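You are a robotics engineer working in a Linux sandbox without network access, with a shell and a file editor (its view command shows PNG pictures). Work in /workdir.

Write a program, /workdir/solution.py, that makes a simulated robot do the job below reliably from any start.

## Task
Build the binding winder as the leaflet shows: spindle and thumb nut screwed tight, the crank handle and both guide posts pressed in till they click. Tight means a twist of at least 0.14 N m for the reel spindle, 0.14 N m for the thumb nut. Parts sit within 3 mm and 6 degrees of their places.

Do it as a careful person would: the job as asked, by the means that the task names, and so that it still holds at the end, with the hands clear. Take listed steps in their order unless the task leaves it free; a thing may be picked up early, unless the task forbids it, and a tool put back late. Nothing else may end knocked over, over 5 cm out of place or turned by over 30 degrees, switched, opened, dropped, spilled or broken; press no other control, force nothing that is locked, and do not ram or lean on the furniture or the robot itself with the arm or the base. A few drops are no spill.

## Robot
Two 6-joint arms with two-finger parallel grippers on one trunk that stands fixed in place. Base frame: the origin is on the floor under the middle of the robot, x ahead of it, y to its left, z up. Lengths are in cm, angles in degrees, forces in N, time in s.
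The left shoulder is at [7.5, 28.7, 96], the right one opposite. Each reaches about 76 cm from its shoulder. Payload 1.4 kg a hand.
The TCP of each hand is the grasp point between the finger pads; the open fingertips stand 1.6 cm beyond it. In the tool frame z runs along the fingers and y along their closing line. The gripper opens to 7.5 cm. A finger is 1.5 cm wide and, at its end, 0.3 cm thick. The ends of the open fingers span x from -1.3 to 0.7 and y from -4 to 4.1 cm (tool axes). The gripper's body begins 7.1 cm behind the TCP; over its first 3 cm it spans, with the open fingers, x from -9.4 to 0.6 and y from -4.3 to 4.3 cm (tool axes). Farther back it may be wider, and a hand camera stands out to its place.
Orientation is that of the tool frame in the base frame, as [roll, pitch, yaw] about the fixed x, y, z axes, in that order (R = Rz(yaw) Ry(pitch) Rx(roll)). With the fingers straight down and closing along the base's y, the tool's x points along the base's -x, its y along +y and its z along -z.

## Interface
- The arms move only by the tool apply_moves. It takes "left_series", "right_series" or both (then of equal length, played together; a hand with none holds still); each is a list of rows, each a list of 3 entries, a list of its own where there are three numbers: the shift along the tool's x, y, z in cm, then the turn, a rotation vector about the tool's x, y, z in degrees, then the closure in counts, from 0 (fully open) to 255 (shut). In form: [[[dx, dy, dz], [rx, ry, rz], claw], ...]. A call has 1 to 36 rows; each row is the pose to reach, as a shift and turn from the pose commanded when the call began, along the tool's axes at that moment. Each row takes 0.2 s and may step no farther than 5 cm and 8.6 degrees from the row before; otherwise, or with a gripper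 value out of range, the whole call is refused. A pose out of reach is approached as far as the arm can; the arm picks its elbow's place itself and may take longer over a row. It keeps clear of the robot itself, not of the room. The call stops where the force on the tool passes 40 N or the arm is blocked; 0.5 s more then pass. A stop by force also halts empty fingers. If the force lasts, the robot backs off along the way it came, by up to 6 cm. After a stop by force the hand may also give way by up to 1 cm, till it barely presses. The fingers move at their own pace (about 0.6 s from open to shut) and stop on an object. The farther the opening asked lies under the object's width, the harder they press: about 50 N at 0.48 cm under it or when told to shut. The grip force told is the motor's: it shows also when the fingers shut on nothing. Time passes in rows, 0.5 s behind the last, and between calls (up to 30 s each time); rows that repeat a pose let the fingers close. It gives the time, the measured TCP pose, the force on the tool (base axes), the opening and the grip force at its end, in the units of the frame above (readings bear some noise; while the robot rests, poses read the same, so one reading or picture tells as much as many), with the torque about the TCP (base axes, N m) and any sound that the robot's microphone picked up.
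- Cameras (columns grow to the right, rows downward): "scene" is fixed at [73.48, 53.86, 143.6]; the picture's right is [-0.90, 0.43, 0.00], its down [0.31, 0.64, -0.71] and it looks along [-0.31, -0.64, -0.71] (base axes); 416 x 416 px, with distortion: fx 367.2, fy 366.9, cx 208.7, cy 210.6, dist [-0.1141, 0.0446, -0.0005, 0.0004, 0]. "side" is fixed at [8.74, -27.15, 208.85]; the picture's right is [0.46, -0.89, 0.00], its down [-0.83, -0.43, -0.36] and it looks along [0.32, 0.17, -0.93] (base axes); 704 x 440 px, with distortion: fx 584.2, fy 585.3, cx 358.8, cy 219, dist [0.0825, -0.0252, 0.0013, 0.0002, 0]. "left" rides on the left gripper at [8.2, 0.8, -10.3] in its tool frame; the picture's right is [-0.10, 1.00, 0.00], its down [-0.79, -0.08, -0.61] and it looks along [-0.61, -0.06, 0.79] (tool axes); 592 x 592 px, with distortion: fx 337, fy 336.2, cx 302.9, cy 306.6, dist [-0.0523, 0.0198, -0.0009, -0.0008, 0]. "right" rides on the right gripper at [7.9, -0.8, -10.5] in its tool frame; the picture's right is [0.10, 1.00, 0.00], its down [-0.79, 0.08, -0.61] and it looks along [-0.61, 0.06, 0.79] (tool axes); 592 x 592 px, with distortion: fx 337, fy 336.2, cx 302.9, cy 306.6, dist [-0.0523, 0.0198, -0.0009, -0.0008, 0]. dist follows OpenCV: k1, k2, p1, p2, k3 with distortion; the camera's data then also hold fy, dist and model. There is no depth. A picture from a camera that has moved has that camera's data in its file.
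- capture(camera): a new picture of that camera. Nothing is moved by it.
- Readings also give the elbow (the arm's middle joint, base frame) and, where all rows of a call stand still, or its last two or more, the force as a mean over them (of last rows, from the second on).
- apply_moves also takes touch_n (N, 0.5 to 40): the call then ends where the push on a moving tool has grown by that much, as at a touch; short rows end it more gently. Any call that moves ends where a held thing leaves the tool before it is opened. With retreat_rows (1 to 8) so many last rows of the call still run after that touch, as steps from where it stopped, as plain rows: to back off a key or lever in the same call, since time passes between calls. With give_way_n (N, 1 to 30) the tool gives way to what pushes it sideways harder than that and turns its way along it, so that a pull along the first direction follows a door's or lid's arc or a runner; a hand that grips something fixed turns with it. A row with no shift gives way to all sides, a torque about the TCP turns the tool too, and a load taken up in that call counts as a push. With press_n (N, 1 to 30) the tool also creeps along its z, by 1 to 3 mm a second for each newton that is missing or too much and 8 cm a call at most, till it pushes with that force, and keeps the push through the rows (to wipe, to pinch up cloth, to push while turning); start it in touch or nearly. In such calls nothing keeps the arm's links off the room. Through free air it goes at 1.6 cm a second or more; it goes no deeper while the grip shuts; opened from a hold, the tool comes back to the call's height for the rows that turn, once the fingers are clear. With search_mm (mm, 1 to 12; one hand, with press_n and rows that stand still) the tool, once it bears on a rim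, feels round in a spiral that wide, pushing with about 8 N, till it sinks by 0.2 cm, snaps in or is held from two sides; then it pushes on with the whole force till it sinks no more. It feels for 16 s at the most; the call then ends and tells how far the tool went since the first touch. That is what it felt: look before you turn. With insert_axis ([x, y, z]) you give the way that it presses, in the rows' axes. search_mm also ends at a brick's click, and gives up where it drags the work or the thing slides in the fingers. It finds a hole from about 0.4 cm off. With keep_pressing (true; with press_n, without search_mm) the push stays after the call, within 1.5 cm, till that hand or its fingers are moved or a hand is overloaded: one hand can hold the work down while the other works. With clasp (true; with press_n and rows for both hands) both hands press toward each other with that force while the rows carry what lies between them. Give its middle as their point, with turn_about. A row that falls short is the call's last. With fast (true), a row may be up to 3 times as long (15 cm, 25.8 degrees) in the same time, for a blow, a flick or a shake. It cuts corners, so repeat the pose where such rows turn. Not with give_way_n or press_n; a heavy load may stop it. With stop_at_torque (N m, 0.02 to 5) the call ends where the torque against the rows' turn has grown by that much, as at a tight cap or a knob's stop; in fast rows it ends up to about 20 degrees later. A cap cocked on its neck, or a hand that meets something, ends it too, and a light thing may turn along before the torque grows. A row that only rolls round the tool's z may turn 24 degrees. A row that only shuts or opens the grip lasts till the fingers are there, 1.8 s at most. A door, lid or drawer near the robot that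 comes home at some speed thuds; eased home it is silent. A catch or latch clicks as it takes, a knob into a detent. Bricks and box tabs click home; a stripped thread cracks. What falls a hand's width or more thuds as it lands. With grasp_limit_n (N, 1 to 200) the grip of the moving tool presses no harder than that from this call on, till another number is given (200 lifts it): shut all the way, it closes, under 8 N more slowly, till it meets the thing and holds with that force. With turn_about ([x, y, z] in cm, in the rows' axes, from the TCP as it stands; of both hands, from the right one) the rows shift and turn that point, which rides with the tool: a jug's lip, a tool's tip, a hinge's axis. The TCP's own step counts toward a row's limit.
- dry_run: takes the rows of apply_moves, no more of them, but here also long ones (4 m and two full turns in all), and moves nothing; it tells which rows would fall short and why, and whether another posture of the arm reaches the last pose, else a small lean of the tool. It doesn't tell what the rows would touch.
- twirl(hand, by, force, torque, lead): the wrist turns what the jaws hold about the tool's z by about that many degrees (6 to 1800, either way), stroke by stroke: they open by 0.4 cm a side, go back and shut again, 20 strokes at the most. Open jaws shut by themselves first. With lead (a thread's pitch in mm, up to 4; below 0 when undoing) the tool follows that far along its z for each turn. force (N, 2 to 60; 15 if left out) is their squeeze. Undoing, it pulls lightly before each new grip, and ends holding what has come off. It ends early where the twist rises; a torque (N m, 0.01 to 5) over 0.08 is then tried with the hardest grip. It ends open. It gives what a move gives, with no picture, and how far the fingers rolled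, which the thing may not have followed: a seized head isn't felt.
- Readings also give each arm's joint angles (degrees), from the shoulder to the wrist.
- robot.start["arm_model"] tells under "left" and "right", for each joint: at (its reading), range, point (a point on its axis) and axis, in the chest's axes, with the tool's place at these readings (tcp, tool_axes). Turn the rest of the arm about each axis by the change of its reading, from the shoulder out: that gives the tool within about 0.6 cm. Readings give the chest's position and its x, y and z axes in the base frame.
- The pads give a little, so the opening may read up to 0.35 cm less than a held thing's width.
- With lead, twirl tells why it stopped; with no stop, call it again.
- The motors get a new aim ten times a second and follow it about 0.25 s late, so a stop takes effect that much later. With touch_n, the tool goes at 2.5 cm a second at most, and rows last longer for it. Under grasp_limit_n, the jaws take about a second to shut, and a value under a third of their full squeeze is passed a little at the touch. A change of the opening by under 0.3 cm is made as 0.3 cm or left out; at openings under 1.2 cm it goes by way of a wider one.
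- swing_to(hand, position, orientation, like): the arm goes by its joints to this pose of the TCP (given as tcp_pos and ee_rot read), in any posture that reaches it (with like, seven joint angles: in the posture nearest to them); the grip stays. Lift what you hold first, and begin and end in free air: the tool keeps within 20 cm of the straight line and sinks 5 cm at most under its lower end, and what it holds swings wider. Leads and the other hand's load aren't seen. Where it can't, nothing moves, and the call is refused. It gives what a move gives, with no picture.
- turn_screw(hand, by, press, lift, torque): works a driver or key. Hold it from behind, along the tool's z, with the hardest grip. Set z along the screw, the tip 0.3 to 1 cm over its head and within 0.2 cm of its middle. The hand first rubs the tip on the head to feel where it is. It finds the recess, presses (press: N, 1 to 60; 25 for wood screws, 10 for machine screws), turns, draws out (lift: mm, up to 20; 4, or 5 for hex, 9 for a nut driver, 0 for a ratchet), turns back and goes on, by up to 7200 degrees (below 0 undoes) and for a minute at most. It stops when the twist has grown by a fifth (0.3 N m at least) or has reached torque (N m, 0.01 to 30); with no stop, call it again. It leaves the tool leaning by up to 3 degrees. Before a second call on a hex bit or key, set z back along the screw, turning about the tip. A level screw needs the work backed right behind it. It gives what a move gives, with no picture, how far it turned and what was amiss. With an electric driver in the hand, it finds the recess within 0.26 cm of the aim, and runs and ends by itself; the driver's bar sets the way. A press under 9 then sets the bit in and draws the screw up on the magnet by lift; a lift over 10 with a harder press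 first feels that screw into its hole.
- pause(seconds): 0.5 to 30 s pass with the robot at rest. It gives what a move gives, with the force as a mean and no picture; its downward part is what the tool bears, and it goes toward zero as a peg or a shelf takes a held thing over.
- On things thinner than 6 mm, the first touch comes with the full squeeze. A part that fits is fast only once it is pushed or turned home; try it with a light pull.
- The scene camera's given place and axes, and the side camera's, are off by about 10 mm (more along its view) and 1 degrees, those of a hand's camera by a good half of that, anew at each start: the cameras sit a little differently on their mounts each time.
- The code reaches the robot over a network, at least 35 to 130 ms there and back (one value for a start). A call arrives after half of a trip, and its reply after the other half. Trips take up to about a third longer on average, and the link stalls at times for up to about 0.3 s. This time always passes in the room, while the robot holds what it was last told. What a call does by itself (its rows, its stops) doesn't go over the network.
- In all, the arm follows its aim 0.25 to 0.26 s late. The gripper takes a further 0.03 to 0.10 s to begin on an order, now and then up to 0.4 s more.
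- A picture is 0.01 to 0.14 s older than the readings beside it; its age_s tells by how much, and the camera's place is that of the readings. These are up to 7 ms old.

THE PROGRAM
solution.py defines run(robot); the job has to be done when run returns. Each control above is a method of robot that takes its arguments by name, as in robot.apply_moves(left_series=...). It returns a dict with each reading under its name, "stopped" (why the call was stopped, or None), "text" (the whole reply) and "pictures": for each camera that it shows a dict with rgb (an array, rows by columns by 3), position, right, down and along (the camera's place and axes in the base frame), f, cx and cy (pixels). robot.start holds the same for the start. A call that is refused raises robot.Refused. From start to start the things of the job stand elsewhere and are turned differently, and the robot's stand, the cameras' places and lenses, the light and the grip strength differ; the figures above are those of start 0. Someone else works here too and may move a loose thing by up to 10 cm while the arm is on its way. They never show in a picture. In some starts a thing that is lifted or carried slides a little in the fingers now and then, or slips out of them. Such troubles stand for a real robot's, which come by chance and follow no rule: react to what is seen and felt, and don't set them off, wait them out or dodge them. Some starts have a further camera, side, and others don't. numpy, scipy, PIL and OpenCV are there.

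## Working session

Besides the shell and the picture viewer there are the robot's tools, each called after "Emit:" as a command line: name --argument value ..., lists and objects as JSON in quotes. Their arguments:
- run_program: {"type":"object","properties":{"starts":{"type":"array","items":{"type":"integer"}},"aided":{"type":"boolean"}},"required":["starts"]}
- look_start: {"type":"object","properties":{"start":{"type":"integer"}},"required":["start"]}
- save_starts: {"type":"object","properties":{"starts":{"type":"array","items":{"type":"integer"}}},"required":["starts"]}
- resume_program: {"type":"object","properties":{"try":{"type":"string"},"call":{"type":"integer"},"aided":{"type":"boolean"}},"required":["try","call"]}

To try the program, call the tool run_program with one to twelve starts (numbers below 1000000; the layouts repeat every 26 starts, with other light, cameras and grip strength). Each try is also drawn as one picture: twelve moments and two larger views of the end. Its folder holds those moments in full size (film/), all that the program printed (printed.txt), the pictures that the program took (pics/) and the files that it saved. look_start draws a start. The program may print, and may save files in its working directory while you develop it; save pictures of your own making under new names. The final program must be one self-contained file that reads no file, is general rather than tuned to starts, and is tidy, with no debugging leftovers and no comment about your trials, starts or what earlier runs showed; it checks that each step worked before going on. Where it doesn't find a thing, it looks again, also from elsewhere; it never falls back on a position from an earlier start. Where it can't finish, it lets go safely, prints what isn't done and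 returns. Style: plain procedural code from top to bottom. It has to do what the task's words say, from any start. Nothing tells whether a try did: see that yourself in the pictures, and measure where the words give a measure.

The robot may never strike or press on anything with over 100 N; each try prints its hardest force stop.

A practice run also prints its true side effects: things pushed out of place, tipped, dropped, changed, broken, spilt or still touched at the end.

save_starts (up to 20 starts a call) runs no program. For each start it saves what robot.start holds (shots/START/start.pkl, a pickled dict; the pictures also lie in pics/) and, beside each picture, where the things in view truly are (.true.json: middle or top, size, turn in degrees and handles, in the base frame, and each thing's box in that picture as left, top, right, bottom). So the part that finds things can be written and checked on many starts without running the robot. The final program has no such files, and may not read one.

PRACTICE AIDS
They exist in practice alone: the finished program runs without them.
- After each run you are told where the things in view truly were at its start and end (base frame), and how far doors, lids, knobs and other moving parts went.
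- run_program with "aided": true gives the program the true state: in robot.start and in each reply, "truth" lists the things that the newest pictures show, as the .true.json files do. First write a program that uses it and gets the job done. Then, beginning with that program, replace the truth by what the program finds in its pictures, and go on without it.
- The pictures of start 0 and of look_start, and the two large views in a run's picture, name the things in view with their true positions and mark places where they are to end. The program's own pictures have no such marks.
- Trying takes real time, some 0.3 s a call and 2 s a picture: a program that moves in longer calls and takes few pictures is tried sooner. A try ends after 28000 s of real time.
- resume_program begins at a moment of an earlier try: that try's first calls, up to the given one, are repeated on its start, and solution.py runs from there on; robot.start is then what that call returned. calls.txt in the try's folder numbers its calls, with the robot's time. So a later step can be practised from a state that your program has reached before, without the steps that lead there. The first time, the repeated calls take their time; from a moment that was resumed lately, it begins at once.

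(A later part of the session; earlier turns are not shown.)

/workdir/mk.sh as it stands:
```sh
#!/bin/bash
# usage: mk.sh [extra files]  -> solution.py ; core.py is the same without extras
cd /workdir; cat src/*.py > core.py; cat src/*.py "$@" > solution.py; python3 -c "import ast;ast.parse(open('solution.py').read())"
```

```bash
cd /workdir; cat src/j_fit_on.py src/k_screw.py src/l_main.py x_dbg.py
```

```text
# ---------------------------------------------------------------- fitting a part onto its place

def offset(name):
    """How far a part is from its seat: sideways, in height and in tilt."""
    T, seat = place_of(name), seat_of(name)
    return norm(T[:2, 3] - seat[:2, 3]), T[2, 3] - seat[2, 3], tilt(T)


def is_on(name, height):
    aside, over, slant = offset(name)
    return aside < .3 and -.4 < over < height and slant < 6


def follow_seat(name, views):
    """Refines where the base is, and on it the part that carries this one."""
    T, share = fit_pose("base", world.things["base"], views, [.01, .01, 1, .3, .3, .01])
    note("base", share, gap_between(T, world.things["base"]), [v.located for v in views])
    if share > .45:
        moved_to("base", T)
    elif not find_in("base", views):
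        return False
    carrier = STEPS[name].on
    if carrier != "base":
        spread = [.01, .01, 4 if carrier == "cream" else .01, .06, .06, .01]
        T, share = fit_pose(carrier, world.things[carrier], views, spread, reaches=(4, 3, 2, 2))
        note("carrier", carrier, share, gap_between(T, world.things[carrier]))
        world.things[carrier] = T
    return carrier == "base" or share > .3


def inspect(name):
    """Looks at a part's place from both sides and finds the part on it, at whatever height. Tells whether it is there."""
    seat, views = seat_of(name), []
    points = carry(seat, np.outer([0, .5, 1], form_of(name).top * UP))
    for hand in free_hands(seat[:3, 3]):
        views += look_at(hand, points, [name, "spindle"], heading(seat[:3, 3] - shoulder(hand)), 30, 21)
    world.things[name] = seat
    follow_seat(name, views)
    seat, best, most = seat_of(name), None, .4
    for height in np.arange(0, STEPS[name].meets + .3, .35):
        T, share = fit_pose(name, shifted(seat, height * UP), views, [1, 1, .01, .06, .06, .3])
        if share > most:
            best, most = T, share + .03
        if most > .75 and height > 1:
            break
    world.things[name] = shifted(seat, (MAT_Z - seat[2, 3]) * UP) if best is None else best
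    if name == "cream" and best is not None:
        world.things[name] = settle_fit(name, best, views, .2)[0]
    note("inspect", name, most - .03, np.array(offset(name)), view=views)
    return best is not None


def lower(hand, seat, height, near, speed):
    """Takes the held part along the seat's axis to a height over the seat."""
    start = tool_for(hand, shifted(seat, offset(world.arm[hand].held)[1] * UP), near)
    poses = line(start, tool_for(hand, shifted(seat, height * UP), near))
    return drive(hand, paced(hand, joint_path(hand, poses), speed))


def stir(hand, seat, height, near, radius):
    """Circles the held part about the seat's axis, turning it to and fro while it bears down lightly."""
    phase = np.linspace(0, 4 * np.pi, 31)
    reach = radius * np.minimum(1, np.minimum(phase, phase[::-1]) / np.pi)
    poses = around(tool_for(hand, shifted(seat, height * UP), near), seat[:3, 3], 5 * np.sin(.5 * phase))
    poses = pose(np.column_stack([reach * np.cos(phase), reach * np.sin(phase), 0 * phase])) @ poses
    return drive(hand, joint_path(hand, poses), push=-1.8 * UP)


def watch(name, hand, near, end):
    """Brings the other hand's camera beside the held part, clear of the way that part will go."""
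    seat, T = seat_of(name), tool(hand)
    heights = np.linspace(end, STEPS[name].meets + HOVER, 5)
    claimed = joints_for(hand, np.array([tool_for(hand, shifted(seat, h * UP), near) for h in heights]))[0]
    points = carry(place_of(name), np.outer([0, -1, world.arm[hand].hold.height], UP))
    azimuth = heading(np.cross(T[:3, 1], UP)) + np.array([85, -85])
    return look_at(OTHER[hand], points, [name, "spindle", "base"], azimuth, 35, 17, claimed)


def pass_rim(name, hand, near, rim, end, watched):
    """Lowers the held part past a rim, feeling round for the opening if it catches. Tells whether it got past."""
    seat, deep = seat_of(name), max(rim - .6, end - .05)
    lower(hand, seat, deep, near, .25)
    for radius in (.1, .2, .3, None):
        if watched and rim - deep < .59:
            sight_held(hand, [look(OTHER[hand])])
        note("rim", name, rim, radius, np.array(offset(name)), world.arm[hand].force)
        if offset(name)[1] < (rim + deep) / 2:
            return True
        if radius:
            stir(hand, seat, rim - .25, near, radius)
    return False


def slide_on(name, hand, goal, near):
    """Lines the held part up over its place by two cameras, and lowers it till it is where it may be let go."""
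    step, end = STEPS[name], goal[2, 3] - seat_of(name)[2, 3]
    park(OTHER[hand])
    travel(hand, joints_for(hand, tool_for(hand, shifted(seat_of(name), (step.meets + HOVER) * UP), near))[0])
    sight_held(hand, [look(hand)])
    glide(hand, tool_for(hand, shifted(seat_of(name), (step.meets + .9) * UP), near), .4)
    for attempt in range(4):
        views = [look(hand)]
        views += watch(name, hand, near, end)
        sight_held(hand, views)
        if not follow_seat(name, views) and attempt == 0:
            note("NOSEAT")
        mouth = shifted(seat_of(name), step.meets * UP)
        tries = home_in(hand, tool_for(hand, mouth, near), mouth[:3, 3], .05, .35)
        note("home", name, tries, np.array(offset(name)))
        if all(pass_rim(name, hand, near, rim, end, len(views) > 1) for rim in step.rims if rim > end):
            if offset(name)[1] > end + .15:
                lower(hand, seat_of(name), end + .05, near, .5)
            return
        lower(hand, seat_of(name), step.meets + .9, near, .4)
    raise Trouble("the " + name + " does not go on")


def press_home(name, hand):
    """Pushes the held part straight down in ever firmer pulses till it clicks."""
    arm, pulse = world.arm[hand], np.r_[np.linspace(.15, 1, 7), 1, 1, 1, np.linspace(.8, 0, 5)]
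    for force in (17, 22, 27, 32):
        q, arm.lead = arm.q, np.zeros(6)
        pushing = np.outer(force * pulse, push_terms(hand, q, seat_of(name)[:3, 3])[:, 2])
        send(hand, q + lag_terms(hand, q, arm.lead) @ arm.lag - pushing, arm.opening)
        note("press", name, force, world.heard, np.array(offset(name)))
        if "snap" in world.heard:
            world.clicked.add(name)
            return


# ---------------------------------------------------------------- turning and screwing

PITCH = .125
TIGHT = .14


def around(T, axis, angles):
    """The pose T turned about the upright line through a point."""
    return pose(axis, spin(2, angles)) @ pose(-np.asarray(axis)) @ T


def turn_about(stroke, start, end, speed, push=None):
    """Swings the tool about the stroke's axis, between two angles counted from where the stroke begins."""
    poses = around(stroke.tool, stroke.axis, np.linspace(start, end, int(abs(end - start) / 4) + 2))
    if not drive(stroke.hand, paced(stroke.hand, joint_path(stroke.hand, poses), speed), push=push):
        raise Trouble("the " + stroke.hand + " hand was stopped in a turn")


def twist(stroke):
    """The torque (N m) against a clockwise turn about the stroke's axis, with the joints' friction in it."""
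    lever = (tool(stroke.hand)[:3, 3] - stroke.axis) / 100
    return world.reply[stroke.hand + "_ft_torque"][2] + np.cross(lever, world.arm[stroke.hand].force)[2]


def begin_strokes(name, by, widest=False):
    """Puts open fingers round a part such that they can turn it, clockwise if by is negative."""
    stroke = plan_strokes(name, abs(by), widest)
    stroke.axis = world.things[name][:3, 3]
    stroke.tool = around(stroke.tool, stroke.axis, -stroke.by * (by > 0))
    note("strokes", name, stroke.hand, stroke.hold.pitch, stroke.hold.width, stroke.by, by)
    approach(name, stroke.hand, inv(world.things[name]) @ stroke.tool, stroke.hold)
    glide(stroke.hand, stroke.tool, .6)
    return stroke


def take_hold(name, stroke, force):
    home_in(stroke.hand, stroke.tool, carry(stroke.tool, PAD), .15, height_tolerance=.15)
    shut_on(name, stroke.hand, stroke.hold, force)


def turn_part(name, by, force, speed):
    """Turns a part stroke by stroke, with a grip so light that the fingers slip once the part is fast."""
    stroke = begin_strokes(name, by)
    count = int(np.ceil(abs(by) / stroke.by))
    for k in range(count):
        if k:
            turn_about(stroke, by / count, 0, 3.5)
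        take_hold(name, stroke, force)
        turn_about(stroke, 0, by / count, speed, -UP * (name in THREADED))
        note("stroke", name, by / count, twist(stroke))
        set_fingers(stroke.hand, stroke.hold.opening, 200)
        sunk = np.clip(-by / count / 360 * PITCH, 0, max(offset(name)[1], 0)) * (name in THREADED)
        stroke.tool, world.things[name] = shifted(stroke.tool, -sunk * UP), shifted(world.things[name], -sunk * UP)
    rise(stroke.hand)


def tighten(name):
    """Turns a part on in small steps with a firm grip. Tells whether the twist got well past what is asked.

    The same steps with open fingers first show how much of the reading is the arm's own friction."""
    stroke = begin_strokes(name, -24, widest=True)
    angles, idle, felt = -np.arange(0, min(stroke.by, 24) + 1, 4), [], [0]
    for start, end in zip(angles, angles[1:]):
        turn_about(stroke, start, end, .6)
        idle.append(twist(stroke))
    turn_about(stroke, angles[-1], 0, 1.5)
    take_hold(name, stroke, 200)
    for start, end, friction in zip(angles, angles[1:], idle):
        turn_about(stroke, start, end, .6, -UP)
        felt.append(twist(stroke) - friction)
        note("firm", name, end, friction, felt[-1])
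        tight = felt[-1] > TIGHT + .12 or min(felt[-2:]) > TIGHT + .02
        if tight:
            break
    let_go(stroke.hand)
    return tight


def screw_tight(name):
    """Runs a part down its thread and tightens it."""
    for _ in range(5):
        turn_part(name, -max(offset(name)[1], 0) / PITCH * 360 - 200, 30 if name == "spindle" else 12, 2.2)
        if not inspect(name):
            raise Trouble("the " + name + " has left its thread")
        if is_on(name, .2) and tighten(name) and inspect(name) and is_on(name, .2):
            return
    raise Trouble("the " + name + " does not get tight")


def turn_socket():
    """Turns the cream flange till its socket points along the base, as in the leaflet."""
    for _ in range(4):
        miss = wrap(heading(world.things["base"][:3, 0]) - heading(world.things["cream"][:3, 0]))
        note("socket", miss)
        if abs(miss) < 3:
            return
        turn_part("cream", miss, 18, 1.5)
        if not inspect("cream"):
            raise Trouble("the cream flange has left the spindle")
    raise Trouble("the socket does not stay in line")


# ---------------------------------------------------------------- the job

def is_fitted(name):
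    if name in PRESSED:
        return is_on(name, .3) and (name in world.clicked or offset(name)[1] < .08)
    return is_on(name, STEPS[name].rests + .22)


def locate(name):
    """Finds a part, whether it is on its place already or loose."""
    near_seat = name in world.things and offset(name)[0] < 2.5
    if not (near_seat and inspect(name)):
        find(name)


def do_step(name):
    """Carries out one step of the leaflet, from wherever its part is now."""
    empty_hands(name)
    if not holder(name):
        locate(name)
    if holder(name) or not is_fitted(name):
        hand, goal, near = fetch(name)
        slide_on(name, hand, goal, near)
        if name in PRESSED:
            press_home(name, hand)
        world.things[name], world.arm[hand].held = place_of(name), None
        set_fingers(hand, world.arm[hand].hold.opening, 200)
        if route_blocked_by_watcher(hand):
            park(OTHER[hand])
        world.things[name] = shifted(seat_of(name), STEPS[name].rests * UP)
        rise(hand)
        if not (inspect(name) and is_fitted(name)):
            raise Trouble("the " + name + " does not sit in its place")
    if name in THREADED:
        screw_tight(name)
    if name == "cream":
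        turn_socket()
    yaw = heading(world.things[name][:3, 0]) - heading(seat_of(name)[:3, 0]) if name == "cream" else 0
    world.things[name] = seat_of(name) @ pose(R=spin(2, yaw))


def route_blocked_by_watcher(hand):
    arm = world.arm[hand]
    way = joints_for(hand, line(tool(hand), above(hand, tool(hand), arm.gap)))[0]
    return apart(hand, arm_skin(hand, way)).min() < 3


def back_off():
    """After a mishap: frees the empty hands, lifts what is held clear, and looks whether the base has moved."""
    world.unseen = 0
    for hand, arm in world.arm.items():
        if not is_parked(hand):
            rest(hand)
            if arm.held in world.clicked or not arm.held and arm.opening == 0:
                let_go(hand)
            else:
                rise(hand)
    for hand in HANDS:
        if not world.arm[hand].held:
            park(hand)
    find("base")


def persist(action, name, tries):
    """Tries an action again after each mishap. Tells whether it worked."""
    for attempt in range(tries):
        try:
            if attempt or world.upset:
                back_off()
            world.upset = False
            action(name)
            return True
        except (Trouble, world.robot.Refused) as trouble:
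            note("TROUBLE", name, str(trouble))
            world.upset = str(trouble)
    return False


def find_everything(_):
    world.unseen = 12.2
    for hand in HANDS:
        park(hand)
    views = look_all_over()
    note("survey", view=views)
    for name in ("base", "block", "post1", "post2", "teal", "cream", "roll", "spacer", "nut", "spindle", "crank"):
        find_in(name, views)
    if "base" not in world.things or "block" not in world.things:
        raise Trouble("the base or the post block is not in view")
    world.unseen = 0


def clear_hands(_):
    empty_hands()
    for hand in HANDS:
        park(hand)


def build():
    while world.to_do:
        name = world.to_do[0]
        checkpoint(name)
        for later in world.to_do[1:] if name in ("spindle", "teal", "cream") else ():
            persist(bring_out, later, 3)
        if not persist(do_step, name, 4):
            return
        note("DONE", name)
        world.to_do.pop(0)


def run(robot):
    wake(robot)
    world.things, world.clicked, world.to_do, world.upset = {}, set(), list(STEPS), False
    world.mat = find_mat([make_view(picture) for picture in robot.start["pictures"].values()])
    if persist(find_everything, None, 2):
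        build()
    reason = world.upset
    persist(clear_hands, None, 3)
    print("Not done: " + ", ".join(world.to_do) + " (" + reason + ")" if world.to_do else "The winder is built.")


import pickle, time, copy, traceback
np.set_printoptions(precision=2, suppress=True, linewidth=170)
LOG, CALLS = [], []
RESUME = None


def strip(v):
    v = copy.copy(v)
    v.smooth = v.rgb = None
    return v


def note(*a, view=None, tag=None):
    if tag is not None:
        tag.call = len(CALLS) + world.call0
        return
    text = ' '.join(('%.2f' % x if isinstance(x, float) else str(x)) for x in a)
    if a[0] in ('TROUBLE',):
        world.troubles = getattr(world, 'troubles', 0) + 1
        if world.troubles < 7:
            print(len(CALLS) + world.call0, text[8:70])
    views = [] if view is None else view if isinstance(view, list) else [view]
    LOG.append(dict(text=text, call=len(CALLS) + world.call0, clock=world.reply.get('clock'), views=[strip(v) for v in views], things={n: place_of(n) for n in world.things},
                    arm={h: lean_copy(a) for h, a in world.arm.items()}, truth=getattr(world, 'truth', None)))


def lean_copy(a):
    a = copy.copy(a)
    a.sights = []
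    return a


class Logged:
    def __init__(s, robot):
        s.robot, s.start, s.Refused = robot, robot.start, robot.Refused

    def __getattr__(s, name):
        def call(**kw):
            r = getattr(s.robot, name)(**kw)
            if 'truth' in r:
                world.truth = r['truth']
            CALLS.append(dict(name=name, kw={k: v for k, v in kw.items() if 'series' not in k}, hand=[h for h in HANDS if h + '_series' in kw],
                              reply={k: v for k, v in r.items() if k not in ('pictures', 'text')}, aim={h: a.aim for h, a in world.arm.items()},
                              held={h: a.held for h, a in world.arm.items()}))
            return r
        return call


def checkpoint(name):
    d = {k: v for k, v in vars(world).items() if k not in ('robot',)}
    d['call0'] = len(CALLS) + world.call0
    pickle.dump(d, open('cp_%s_%d.pkl' % (name, d['call0']), 'wb'))
    finish()


def finish():
    pickle.dump(dict(log=LOG, calls=CALLS, call0=world.call0, arm=world.arm, mat=world.mat, things=world.things), open('log.pkl', 'wb'))


real_run = run


def run(robot):
    world.call0 = 0
    try:
        if RESUME:
            vars(world).update(pickle.load(open('/workdir/runs/' + RESUME + '.pkl', 'rb')))
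            world.robot = Logged(robot)
            resumed()
        else:
            real_run(Logged(robot))
    except Exception:
        print(traceback.format_exc()[-600:])
    finally:
        finish()


real_build = build


def build():
    while world.to_do:
        real_build()
        if world.to_do and world.to_do[0] in PRESSED:
            print('SKIP', world.to_do.pop(0))
        else:
            return


def resumed():
    build()
    print(world.to_do, world.upset)
    persist(clear_hands, None, 3)
```

```bash
cd /workdir; ./mk.sh x_dbg.py; cp -r src old/src_v3; ls runs | tail -5; cat lg.py | head -70; cat t14.py; cat ev.py
```

```text
026_start1
026_start15
026_start17
026_start5
026_start9
import re,cv2,glob,sys,pickle,os,numpy as np,core as c
from mont import mont
np.set_printoptions(precision=2, suppress=True, linewidth=170)
c.note=lambda *a,**k:None
W=c.world
NM={'winder base':'base','post block':'block','reel spindle':'spindle','spacer ring':'spacer','teal reel flange':'teal','pink binding roll':'roll','cream reel flange':'cream','thumb nut':'nut','crank handle':'crank','guide post':'post'}
def rd(run):
    if '_' in run and 'start' not in run: run=run.replace('_','_start')+'/'
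    d=sorted(glob.glob(f'/workdir/runs/{run}*' if run[-1]!='/' else f'/workdir/runs/{run}'))[-1]; L=pickle.load(open(d+'/log.pkl','rb')); W.mat=L['mat']; W.unseen=0; W.arm=L['arm']; W.things=L['things']; L['dir']=d; W.dir=d
    fs=sorted((f for f in glob.glob(d+'/pics/*.png') if '/000_' not in f),key=lambda f:int(os.path.basename(f).split('_')[0])); ks=[k for k,cl in enumerate(L['calls'],L['call0']+1) if cl['name']=='capture']
    if len(fs)!=len(ks): print('pics',len(fs),len(ks))
    W.files=dict(zip(ks,fs))
    return L
def full(v):
    if v.rgb is None:
        v.rgb=cv2.imread(W.files[v.call])[:,:,::-1].copy(); v.smooth=cv2.GaussianBlur(v.rgb.astype(np.float32),(0,0),1.0)
    return v
def at(e):
    W.arm=e['arm']; W.things=dict(e['things']); return [full(v) for v in e['views']]
def tru(t,n):
    return [(*x['centre'],x['yaw'],x['tilt']) for x in t or [] if NM.get(x['name'])==n.rstrip('12')]
def drawn(v,names,centre=None,half=None,size=600):
    if centre is None: m=np.array([296,296.]); r=296
    else: m=c.project(v,centre); r=half*v.K[0,0]/c.norm(centre-v.T[:3,3])
    s=size/2/r; M=np.array([[-s,0,size/2+s*m[0]],[0,-s,size/2+s*m[1]]]); o=cv2.warpAffine(v.rgb,M,(size,size),flags=cv2.INTER_CUBIC if s>1 else cv2.INTER_AREA)
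    for n in names:
        T=W.things[n]
        for h,a in W.arm.items():
            if a.held==n: T=v.hands[h][0]@a.grip
        for p in c.visible_edges(v,n,T)[1]: cv2.circle(o,tuple(np.rint((M@[*p,1])*16).astype(int).tolist()),12,(0,255,0),-1,cv2.LINE_AA,4)
    return o
def name_in(e): return next((x for x in e['text'].split() if x in e['things']),None)
def pics(L,calls,cols=4,half=None,size=400,draw=True):
    ims=[]; seen=set()
    for e in L['log'][::-1]:
        if e['call'] in calls and e['views']:
            n=name_in(e)
            for v in at(e)[::-1]:
                if v.call in seen: continue
                seen.add(v.call)
                o=drawn(v,list(W.things) if draw else [],None if not half else c.middle_of(n,W.things[n]),half,size); cv2.putText(o,f"{v.call} {e['text'][:24]}",(4,14),0,.5,(255,255,0),1); ims.append(o)
    mont(ims[::-1],cols)
def text(L,a,b,skip=(),only=None):
    for e in L['log']:
        w=e['text'].split()[0]
        if a<=e['call']<=b and w not in skip and (not only or w in only):
            n=name_in(e); t=tru(e['truth'],n) if n else []
            print(e['call'],re.sub(r'(?<![0-9])0\.','.',' '.join(e['text'].split())[:130].replace('[ ','[').replace(' ]',']')),*(['T(%.1f %.1f %.1f %d %d)'%x for x in t] if w not in('plan','at','base','carrier') else []))
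if __name__=='__main__':
    L=rd(sys.argv[1]); m=sys.argv[2]
    if m=='t': text(L,int(sys.argv[3]),int(sys.argv[4]),*( [(),sys.argv[5][1:].split(',')] if len(sys.argv)>5 and sys.argv[5][0]=='+' else [sys.argv[5].split(',')] if len(sys.argv)>5 else []))
    if m=='p': pics(L,[int(x) for x in sys.argv[3].split(',')],int(sys.argv[4]),float(sys.argv[5]) or None,int(sys.argv[6]),len(sys.argv)<8)
    if m=='r':
        ims=[]
        for k in sys.argv[3].split(','):
            f=W.files[int(k)]; s=int(sys.argv[5]); o=cv2.resize(cv2.imread(f)[::-1,::-1,::-1],(s,s),interpolation=cv2.INTER_AREA); cv2.putText(o,k,(4,14),0,.5,(255,255,0),1); ims.append(o)
        mont(ims,int(sys.argv[4]))
    if m=='c':
        last=None
        for k,cl in enumerate(L['calls'],L['call0']+1):
            r=cl['reply']
            if int(sys.argv[3])<=k<=int(sys.argv[4]):
                h=(cl['hand'] or [cl['kw'].get('hand')])[0]
                print(k,cl['name'][:5],h and h[0],r.get('clock'),r.get(f'{h}_tcp_pos',''),r.get(f'{h}_finger_gap',''),r.get('stopped') or '',r.get('heard',''),*[tru(r.get('truth'),n) for n in sys.argv[5:]])
from lg import *
import t8,time
def real(run):
    f='v/things_%s.pkl'%run
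    L=rd(run); e=[e for e in L['log'] if e['text']=='survey'][0]; V=at(e)
    if os.path.exists(f): W.things=pickle.load(open(f,'rb'))
    else:
        W.things={}
        for n in ("base", "block", "post1", "post2", "teal", "cream", "roll", "spacer", "nut", "spindle", "crank"): c.find_in(n,V)
        pickle.dump(W.things,open(f,'wb'))
    W.arms_apart=4.5
if __name__=='__main__':
  for r in sys.argv[1:]:
    real(r); t=time.time(); print(r,'az %d %d'%tuple(c.heading(W.things[n][:3,2]) for n in('spindle','crank')),' '.join(t8.show(n) for n in c.STEPS),'%.0fs'%(time.time()-t),flush=True)
from lg import *
def events(L):
    """jumps of things in the truth, with what the hands did"""
    last={}; out=[]
    for k,cl in enumerate(L['calls'],L['call0']+1):
        r=cl['reply']
        for n in ('base','block','spindle','spacer','teal','roll','cream','nut','crank'):
            t=tru(r.get('truth'),n)
            if not t: continue
            t=np.array(t[0])
            held=n in cl['held'].values()
            if n in last and not held and not last[n][1] and (c.norm(t[:3]-last[n][0][:3])>.45 or (n in('base','block') and abs(t[3]-last[n][0][3])>1)):
                out.append('%d %s %s %s>%s'%(k,n,cl['name'][:5]+''.join(h[0] for h in cl['hand']),last[n][0],t))
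            last[n]=(t,held)
        if 'left the tool' in str(r.get('stopped')):
            n=[x for x in cl['held'].values() if x]; h=cl['hand'][0]
            out.append('%d DROP %s t=%d row%s tcp %s -> %s'%(k,n,r['clock'],r['stopped'].split()[3],r[h+'_tcp_pos'],tru(r.get('truth'),n[0]) if n else ''))
    return out
if __name__=='__main__':
    for run in sys.argv[1:]:
        print(run); print('\n'.join(events(rd(run))))
```

Emit:
run_program --starts '[0,1,2,3,7,10,11,12,13,15,16,17]' --aided true

```text
start 0: the program ran to its end; ended at 4392 s after 1596 calls; force stops 0; side effects: none; picture: runs/027_start0/film.png
truly, at the start (base frame, cm): spacer ring middle [41.7, 9.8, 74.7], turned 157.0 degrees; teal reel flange middle [59.2, 19.8, 75.1], turned 157.0 degrees; pink binding roll middle [38.8, -3.5, 77.2], turned -11.0 degrees; cream reel flange middle [56.2, -33.5, 75.5], turned -90.0 degrees; reel spindle middle [68.9, -13.8, 75.5], turned 94.0 degrees; thumb nut middle [48.7, -21.5, 75.0], turned -66.0 degrees; crank handle middle [58.6, -24.5, 75.1], turned -58.0 degrees; guide post middle [43.2, -22.3, 80.3], turned -90.0 degrees; guide post middle [43.2, -26.5, 80.3], turned -90.0 degrees; post block middle [43.2, -26.5, 75.2], turned -90.0 degrees; blue class mat middle [53.2, -3.0, 74.1], turned -90.0 degrees; winder base middle [56.7, -3.0, 76.3], turned -90.0 degrees
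truly, at the end (base frame, cm): spacer ring middle [56.1, -7.7, 79.5], turned 141.0 degrees; teal reel flange middle [56.1, -7.7, 80.7], turned 111.0 degrees; pink binding roll middle [56.1, -7.7, 83.2], turned -43.0 degrees; cream reel flange middle [56.1, -7.7, 86.5], turned -114.0 degrees; reel spindle middle [56.1, -7.8, 83.1], turned 137.0 degrees; thumb nut middle [56.1, -7.8, 88.6], turned -57.0 degrees; crank handle middle [55.7, -12.4, 88.4], turned 116.0 degrees; guide post middle [42.0, -22.1, 76.1], turned -59.0 degrees; guide post middle [38.6, -27.5, 80.4], turned -107.0 degrees; post block middle [38.0, -28.6, 75.2], turned -74.0 degrees
350 nut the right hand does not get to its place
628 crank out of reach
661 crank the crank does not sit in its place
885 post1 the post1 is not to be found
992 post1 the post1 is not to be found
1099 post1 the post1 is not to be found
SKIP post1
SKIP post2
The winder is built.

start 1: the program ran to its end; ended at 1695 s after 610 calls; force stops 0; side effects: none; picture: runs/027_start1/film.png
truly, at the start (base frame, cm): spacer ring middle [34.4, 23.0, 74.7], turned 103.0 degrees; teal reel flange middle [58.9, 27.2, 75.1], turned -105.0 degrees; pink binding roll middle [34.3, 13.1, 77.2], turned -12.0 degrees; cream reel flange middle [47.9, -29.4, 75.5], turned -174.0 degrees; reel spindle middle [65.9, 1.6, 75.3], turned 22.0 degrees; thumb nut middle [55.9, -14.6, 75.0], turned -11.0 degrees; crank handle middle [30.9, -32.1, 75.1], turned -88.0 degrees; guide post middle [38.2, -17.3, 80.3], turned -90.0 degrees; guide post middle [38.2, -21.5, 80.3], turned -90.0 degrees; blue class mat middle [48.2, 2.0, 74.1], turned -90.0 degrees; winder base middle [51.7, 2.0, 76.3], turned -90.0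 degrees; post block middle [38.2, -21.5, 75.2], turned -90.0 degrees
truly, at the end (base frame, cm): teal reel flange middle [51.7, -2.4, 80.7], turned -137.0 degrees; pink binding roll middle [51.6, -2.4, 83.2], turned -32.0 degrees; cream reel flange middle [51.7, -2.4, 86.5], turned -92.0 degrees; reel spindle middle [51.6, -2.5, 83.1], turned 88.0 degrees; thumb nut middle [51.6, -2.5, 88.6], turned -6.0 degrees; crank handle middle [51.6, -6.9, 88.5], turned -154.0 degrees; guide post middle [54.2, 8.0, 81.4], turned -60.0 degrees; guide post middle [49.2, 12.1, 81.4], turned -50.0 degrees; post block middle [38.2, -21.5, 75.2], turned -90.0 degrees
359 nut the nut is no longer where it was
The winder is built.

start 2: the program ran to its end; ended at 1860 s after 634 calls; force stops 0; side effects: none; picture: runs/027_start2/film.png
truly, at the start (base frame, cm): spacer ring middle [43.2, 27.2, 74.7], turned -109.0 degrees; teal reel flange middle [60.7, 32.2, 75.1], turned 62.0 degrees; pink binding roll middle [44.5, 4.2, 77.2], turned 160.0 degrees; cream reel flange middle [63.8, -23.9, 75.5], turned -110.0 degrees; reel spindle middle [42.0, -18.5, 75.5], turned -65.0 degrees; thumb nut middle [72.0, -10.6, 75.0], turned -109.0 degrees; crank handle middle [47.8, -25.8, 75.1], turned 162.0 degrees; guide post middle [48.2, -12.3, 80.3], turned -90.0 degrees; guide post middle [48.2, -16.5, 80.3], turned -90.0 degrees; post block middle [48.2, -16.5, 75.2], turned -90.0 degrees; blue class mat middle [58.2, 7.0, 74.1], turned -90.0 degrees; winder base middle [61.7, 7.0, 76.3], turned -90.0 degrees
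truly, at the end (base frame, cm): spacer ring middle [61.2, 2.5, 79.5], turned -129.0 degrees; teal reel flange middle [61.2, 2.6, 80.7], turned 42.0 degrees; pink binding roll middle [61.2, 2.6, 83.2], turned 169.0 degrees; cream reel flange middle [61.2, 2.5, 86.5], turned -93.0 degrees; reel spindle middle [61.2, 2.5, 83.1], turned -170.0 degrees; thumb nut middle [61.2, 2.5, 88.6], turned -94.0 degrees; crank handle middle [60.9, -1.9, 88.5], turned 172.0 degrees; guide post middle [64.0, 12.9, 81.4], turned -62.0 degrees; guide post middle [59.1, 17.1, 81.4], turned -51.0 degrees
239 teal the teal slipped out of the fingers
516 crank no grip reaches both the crank and its place
The winder is built.

start 3: the program ran to its end; ended at 480 s after 214 calls; force stops 0; side effects: winder knob on the floor; winder axle is still touched; winder guide2 is still touched; picture: runs/027_start3/film.png
truly, at the start (base frame, cm): spacer ring middle [35.5, 32.1, 74.7], turned 69.0 degrees; teal reel flange middle [56.4, 33.4, 75.1], turned -95.0 degrees; pink binding roll middle [44.4, 6.1, 77.2], turned 74.0 degrees; cream reel flange middle [56.2, -23.5, 75.5], turned -90.0 degrees; reel spindle middle [68.0, -5.4, 75.5], turned -21.0 degrees; thumb nut middle [37.8, -27.3, 75.0], turned -121.0 degrees; crank handle middle [33.3, -11.8, 74.8], turned -140.0 degrees; guide post middle [43.2, -12.3, 80.3], turned -90.0 degrees; guide post middle [43.2, -16.5, 80.3], turned -90.0 degrees; blue class mat middle [53.2, 7.0, 74.1], turned -90.0 degrees; winder base middle [56.7, 7.0, 76.3], turned -90.0 degrees; post block middle [43.2, -16.5, 75.2], turned -90.0 degrees
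truly, at the end (base frame, cm): spacer ring middle [28.7, 49.2, 74.7], turned 72.0 degrees; teal reel flange middle [49.5, 51.7, 75.1], turned -92.0 degrees; pink binding roll middle [38.3, 23.6, 77.2], turned 70.0 degrees; cream reel flange middle [52.6, -5.1, 75.5], turned -87.0 degrees; reel spindle middle [44.0, 1.4, 82.4], turned 142.0 degrees; thumb nut middle [34.5, -10.0, 75.0], turned -118.0 degrees; crank handle middle [-22.3, -42.1, 0.9], turned 128.0 degrees; guide post middle [38.3, 4.7, 80.3], turned -90.0 degrees; guide post middle [39.2, 0.4, 80.4], turned -99.0 degrees; post block middle [38.3, 0.5, 75.2], turned -90.0 degrees; winder base middle [47.6, 20.8, 76.3], turned -95.0 degrees; blue class mat middle [47.9, 25.2, 74.1], turned -87.0 degrees; leaflet middle [84.5, 4.1, 87.3], turned -86.0 degrees
75 spindle the right hand does not get to its place
109 spindle the right hand does not get to its place
138 spindle the right hand does not get to its place
176 spindle the right hand does not get to its place
193 None the right arm was stopped on its way
203 None the right arm was stopped on its way
Not done: spindle, spacer, teal, roll, cream, nut, crank, post1, post2 (the right hand does not get to its place)

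start 7: the program ran to its end; ended at 1698 s after 595 calls; force stops 0; side effects: none; picture: runs/027_start7/film.png
truly, at the start (base frame, cm): spacer ring middle [42.3, 19.4, 74.7], turned -127.0 degrees; teal reel flange middle [59.5, 30.3, 75.1], turned -151.0 degrees; pink binding roll middle [43.4, 35.8, 77.2], turned 53.0 degrees; cream reel flange middle [54.7, -22.5, 75.5], turned -109.0 degrees; reel spindle middle [43.9, 0.6, 75.5], turned 169.0 degrees; thumb nut middle [60.2, -11.0, 75.0], turned 24.0 degrees; crank handle middle [36.3, -27.1, 75.1], turned 165.0 degrees; guide post middle [43.2, -12.3, 80.3], turned -90.0 degrees; guide post middle [43.2, -16.5, 80.3], turned -90.0 degrees; blue class mat middle [53.2, 7.0, 74.1], turned -90.0 degrees; winder base middle [56.7, 7.0, 76.3], turned -90.0 degrees; post block middle [43.2, -16.5, 75.2], turned -90.0 degrees
truly, at the end (base frame, cm): spacer ring middle [55.5, 2.6, 79.5], turned -144.0 degrees; teal reel flange middle [55.6, 2.6, 80.7], turned 173.0 degrees; pink binding roll middle [55.5, 2.6, 83.2], turned 17.0 degrees; cream reel flange middle [55.6, 2.6, 86.5], turned -94.0 degrees; reel spindle middle [55.5, 2.6, 83.1], turned 167.0 degrees; thumb nut middle [55.5, 2.6, 88.6], turned 27.0 degrees; crank handle middle [55.2, -1.9, 88.5], turned -171.0 degrees; guide post middle [58.8, 12.9, 81.4], turned -53.0 degrees; guide post middle [54.1, 17.2, 81.4], turned -53.0 degrees; post block middle [43.2, -16.4, 75.2], turned -90.0 degrees
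289 cream the cream is no longer where it was
The winder is built.

start 10: the program ran to its end; ended at 1908 s after 679 calls; force stops 0; side effects: none; picture: runs/027_start10/film.png
truly, at the start (base frame, cm): spacer ring middle [45.4, -12.3, 74.7], turned -165.0 degrees; teal reel flange middle [45.0, -0.7, 75.1], turned 34.0 degrees; pink binding roll middle [50.8, 25.4, 77.2], turned -17.0 degrees; cream reel flange middle [61.2, -33.5, 75.5], turned -90.0 degrees; reel spindle middle [72.8, -27.6, 75.4], turned -53.0 degrees; thumb nut middle [50.8, -39.9, 75.0], turned 147.0 degrees; crank handle middle [43.3, -17.5, 75.1], turned 180.0 degrees; guide post middle [48.2, -22.3, 80.3], turned -90.0 degrees; guide post middle [48.2, -26.5, 80.3], turned -90.0 degrees; blue class mat middle [58.2, -3.0, 74.1], turned -90.0 degrees; post block middle [48.2, -26.5, 75.2], turned -90.0 degrees; winder base middle [61.7, -3.0, 76.3], turned -90.0 degrees
truly, at the end (base frame, cm): spacer ring middle [60.6, -8.5, 79.5], turned 174.0 degrees; teal reel flange middle [60.6, -8.4, 80.7], turned 8.0 degrees; pink binding roll middle [60.6, -8.4, 83.2], turned -45.0 degrees; cream reel flange middle [60.6, -8.5, 86.5], turned -93.0 degrees; reel spindle middle [60.6, -8.5, 83.1], turned 163.0 degrees; thumb nut middle [60.6, -8.5, 88.6], turned 177.0 degrees; crank handle middle [60.4, -13.0, 88.5], turned -150.0 degrees; guide post middle [64.0, 1.8, 81.4], turned -65.0 degrees; guide post middle [59.3, 6.2, 81.4], turned -65.0 degrees; post block middle [48.2, -26.4, 75.2], turned -90.0 degrees
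The winder is built.

start 11: the program ran to its end; ended at 1611 s after 566 calls; force stops 0; side effects: none; picture: runs/027_start11/film.png
truly, at the start (base frame, cm): spacer ring middle [33.3, -4.8, 74.7], turned 90.0 degrees; teal reel flange middle [53.5, 13.0, 75.1], turned -170.0 degrees; pink binding roll middle [42.3, 21.5, 77.2], turned -93.0 degrees; cream reel flange middle [51.2, -38.5, 75.5], turned -90.0 degrees; reel spindle middle [37.0, 0.2, 75.5], turned -165.0 degrees; thumb nut middle [40.6, -17.6, 75.0], turned 80.0 degrees; crank handle middle [44.1, -25.6, 75.1], turned -161.0 degrees; guide post middle [38.2, -27.3, 80.3], turned -90.0 degrees; guide post middle [38.2, -31.5, 80.3], turned -90.0 degrees; post block middle [38.2, -31.5, 75.2], turned -90.0 degrees; blue class mat middle [48.2, -8.0, 74.1], turned -90.0 degrees; winder base middle [51.7, -8.0, 76.3], turned -90.0 degrees
truly, at the end (base frame, cm): spacer ring middle [51.6, -12.4, 79.5], turned 95.0 degrees; teal reel flange middle [51.6, -12.4, 80.7], turned 155.0 degrees; pink binding roll middle [51.7, -12.4, 83.2], turned -127.0 degrees; cream reel flange middle [51.7, -12.4, 86.5], turned -97.0 degrees; reel spindle middle [51.6, -12.5, 83.1], turned 179.0 degrees; thumb nut middle [51.6, -12.5, 88.6], turned 77.0 degrees; crank handle middle [51.1, -16.9, 88.5], turned -170.0 degrees; guide post middle [54.2, -2.0, 81.4], turned -60.0 degrees; guide post middle [49.2, 2.0, 81.4], turned -51.0 degrees; post block middle [38.2, -31.5, 75.2], turned -91.0 degrees
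The winder is built.

start 12: the program ran to its end; ended at 1599 s after 551 calls; force stops 0; side effects: none; picture: runs/027_start12/film.png
truly, at the start (base frame, cm): spacer ring middle [37.7, 26.3, 74.7], turned -137.0 degrees; teal reel flange middle [53.4, 28.9, 75.1], turned 120.0 degrees; pink binding roll middle [29.6, 0.9, 77.2], turned -78.0 degrees; cream reel flange middle [48.1, -37.2, 75.5], turned -116.0 degrees; reel spindle middle [59.4, -4.4, 75.5], turned -5.0 degrees; thumb nut middle [27.0, -19.8, 75.0], turned -50.0 degrees; crank handle middle [36.0, -42.7, 74.8], turned -45.0 degrees; guide post middle [33.2, -22.3, 80.3], turned -90.0 degrees; guide post middle [33.2, -26.5, 80.3], turned -90.0 degrees; post block middle [33.2, -26.5, 75.2], turned -90.0 degrees; blue class mat middle [43.2, -3.0, 74.1], turned -90.0 degrees; winder base middle [46.7, -3.0, 76.3], turned -90.0 degrees
truly, at the end (base frame, cm): spacer ring middle [46.7, -7.5, 79.5], turned -180.0 degrees; teal reel flange middle [46.7, -7.5, 80.7], turned 66.0 degrees; pink binding roll middle [46.7, -7.5, 83.2], turned -114.0 degrees; cream reel flange middle [46.7, -7.5, 86.5], turned -95.0 degrees; reel spindle middle [46.7, -7.5, 83.1], turned 128.0 degrees; thumb nut middle [46.7, -7.5, 88.6], turned -15.0 degrees; crank handle middle [36.0, -42.7, 74.8], turned -45.0 degrees; guide post middle [49.2, 3.0, 81.4], turned -60.0 degrees; guide post middle [44.3, 7.0, 81.4], turned -50.0 degrees; post block middle [33.4, -26.5, 75.2], turned -90.0 degrees
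461 crank no grip reaches both the crank and its place
473 crank no grip reaches both the crank and its place
482 crank no grip reaches both the crank and its place
491 crank no grip reaches both the crank and its place
SKIP crank
The winder is built.

start 13: the program ran to its end; ended at 258 s after 75 calls; force stops 0; side effects: none; picture: runs/027_start13/film.png
truly, at the start (base frame, cm): spacer ring middle [27.9, 28.0, 74.7], turned -148.0 degrees; teal reel flange middle [54.2, 34.5, 75.1], turned -90.0 degrees; pink binding roll middle [33.3, 13.9, 77.2], turned 72.0 degrees; cream reel flange middle [45.5, -12.8, 75.5], turned 12.0 degrees; reel spindle middle [58.3, -17.1, 75.4], turned 42.0 degrees; thumb nut middle [35.1, -25.6, 75.0], turned 45.0 degrees; crank handle middle [30.9, -19.6, 75.1], turned -20.0 degrees; guide post middle [33.2, -7.3, 80.3], turned -90.0 degrees; guide post middle [33.2, -11.5, 80.3], turned -90.0 degrees; post block middle [33.2, -11.5, 75.2], turned -90.0 degrees; blue class mat middle [43.2, 12.0, 74.1], turned -90.0 degrees; winder base middle [46.7, 12.0, 76.3], turned -90.0 degrees
truly, at the end (base frame, cm): spacer ring middle [27.9, 28.0, 74.7], turned -148.0 degrees; teal reel flange middle [54.2, 34.5, 75.1], turned -90.0 degrees; pink binding roll middle [33.3, 13.9, 77.2], turned 72.0 degrees; cream reel flange middle [45.5, -12.8, 75.5], turned 12.0 degrees; reel spindle middle [58.3, -17.1, 75.4], turned 42.0 degrees; thumb nut middle [35.1, -25.6, 75.0], turned 45.0 degrees; crank handle middle [30.9, -19.6, 75.1], turned -20.0 degrees; guide post middle [33.2, -7.3, 80.3], turned -90.0 degrees; guide post middle [33.2, -11.5, 80.3], turned -90.0 degrees; post block middle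 [33.2, -11.5, 75.2], turned -90.0 degrees
51 spindle no free way for the right arm
58 spindle no free way for the right arm
65 spindle no free way for the right arm
72 spindle no free way for the right arm
Not done: spindle, spacer, teal, roll, cream, nut, crank, post1, post2 (no free way for the right arm)

start 15: the program ran to its end; ended at 327 s after 111 calls; force stops 0; side effects: none; picture: runs/027_start15/film.png
truly, at the start (base frame, cm): spacer ring middle [38.2, 22.3, 74.7], turned -141.0 degrees; teal reel flange middle [62.2, 37.8, 75.1], turned -175.0 degrees; pink binding roll middle [63.7, 20.0, 77.2], turned 94.0 degrees; cream reel flange middle [51.6, -26.1, 75.5], turned -8.0 degrees; reel spindle middle [29.9, -13.9, 75.1], turned -176.0 degrees; thumb nut middle [40.8, 3.0, 75.0], turned 131.0 degrees; crank handle middle [62.3, -11.1, 75.1], turned -25.0 degrees; guide post middle [38.2, -12.3, 80.3], turned -90.0 degrees; guide post middle [38.2, -16.5, 80.3], turned -90.0 degrees; post block middle [38.2, -16.5, 75.2], turned -90.0 degrees; blue class mat middle [48.2, 7.0, 74.1], turned -90.0 degrees; winder base middle [51.7, 7.0, 76.3], turned -90.0 degrees
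truly, at the end (base frame, cm): spacer ring middle [38.2, 22.3, 74.7], turned -141.0 degrees; teal reel flange middle [62.2, 37.8, 75.1], turned -175.0 degrees; pink binding roll middle [63.7, 20.0, 77.2], turned 94.0 degrees; cream reel flange middle [51.6, -26.1, 75.5], turned -8.0 degrees; reel spindle middle [51.6, 2.4, 83.8], turned -168.0 degrees; thumb nut middle [40.8, 3.0, 75.0], turned 131.0 degrees; crank handle middle [62.3, -11.1, 75.1], turned -25.0 degrees; guide post middle [38.2, -12.3, 80.3], turned -90.0 degrees; guide post middle [38.2, -16.5, 80.3], turned -90.0 degrees; post block middle [38.2, -16.5, 75.2], turned -90.0 degrees
75 spindle no free way for the left arm
85 spindle no free way for the left arm
95 spindle no free way for the left arm
105 spindle no free way for the left arm
Not done: spindle, spacer, teal, roll, cream, nut, crank, post1, post2 (no free way for the left arm)

start 16: the program ran to its end; ended at 1760 s after 634 calls; force stops 0; side effects: none; picture: runs/027_start16/film.png
truly, at the start (base frame, cm): spacer ring middle [48.5, 32.1, 74.7], turned -48.0 degrees; teal reel flange middle [65.1, 33.0, 75.1], turned -107.0 degrees; pink binding roll middle [37.6, 1.8, 77.2], turned -169.0 degrees; cream reel flange middle [59.1, -31.9, 75.5], turned 96.0 degrees; reel spindle middle [66.9, -18.2, 75.5], turned 19.0 degrees; thumb nut middle [36.4, -12.2, 75.0], turned 104.0 degrees; crank handle middle [37.0, -7.5, 75.1], turned 166.0 degrees; guide post middle [43.2, -17.3, 80.3], turned -90.0 degrees; guide post middle [43.2, -21.5, 80.3], turned -90.0 degrees; blue class mat middle [53.2, 2.0, 74.1], turned -90.0 degrees; winder base middle [56.7, 2.0, 76.3], turned -90.0 degrees; post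 block middle [43.2, -21.5, 75.2], turned -90.0 degrees
truly, at the end (base frame, cm): spacer ring middle [56.6, -2.6, 79.5], turned -91.0 degrees; teal reel flange middle [56.6, -2.5, 80.7], turned -144.0 degrees; pink binding roll middle [56.5, -2.5, 83.2], turned 180.0 degrees; cream reel flange middle [56.6, -2.6, 86.5], turned -92.0 degrees; reel spindle middle [56.5, -2.6, 83.1], turned 143.0 degrees; thumb nut middle [56.5, -2.6, 88.6], turned 109.0 degrees; crank handle middle [56.4, -7.1, 88.5], turned -170.0 degrees; guide post middle [59.2, 7.9, 81.4], turned -60.0 degrees; guide post middle [54.2, 12.0, 81.4], turned -60.0 degrees; post block middle [43.3, -21.4, 75.2], turned -90.0 degrees
The winder is built.

start 17: the program ran to its end; ended at 1894 s after 656 calls; force stops 0; side effects: none; picture: runs/027_start17/film.png
truly, at the start (base frame, cm): spacer ring middle [26.9, 11.7, 74.7], turned 108.0 degrees; teal reel flange middle [29.6, 31.4, 75.1], turned -154.0 degrees; pink binding roll middle [27.7, 3.5, 77.2], turned -92.0 degrees; cream reel flange middle [46.2, -23.5, 75.5], turned -90.0 degrees; reel spindle middle [30.5, -27.1, 75.5], turned 64.0 degrees; thumb nut middle [56.6, -23.7, 75.0], turned -25.0 degrees; crank handle middle [33.6, -8.7, 75.8], turned 71.0 degrees; guide post middle [33.2, -12.3, 80.3], turned -90.0 degrees; guide post middle [33.2, -16.5, 80.3], turned -90.0 degrees; post block middle [33.2, -16.5, 75.2], turned -90.0 degrees; blue class mat middle [43.2, 7.0, 74.1], turned -90.0 degrees; winder base middle [46.7, 7.0, 76.3], turned -90.0 degrees
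truly, at the end (base frame, cm): spacer ring middle [46.3, 2.5, 79.5], turned 165.0 degrees; teal reel flange middle [46.4, 2.5, 80.7], turned 152.0 degrees; pink binding roll middle [46.3, 2.5, 83.2], turned -56.0 degrees; cream reel flange middle [46.4, 2.5, 86.5], turned -93.0 degrees; reel spindle middle [46.3, 2.5, 83.1], turned 157.0 degrees; thumb nut middle [46.3, 2.5, 88.6], turned 10.0 degrees; crank handle middle [46.1, -2.0, 88.5], turned -139.0 degrees; guide post middle [44.2, 17.0, 81.4], turned -51.0 degrees; guide post middle [49.1, 12.9, 81.4], turned -41.0 degrees; post block middle [33.2, -16.4, 75.2], turned -90.0 degrees
182 spacer the spacer is no longer where it was
194 spacer the spacer is no longer where it was
206 spacer the spacer is no longer where it was
251 teal no free way for the right arm
580 post1 the post1 is not to be found
The winder is built.
```

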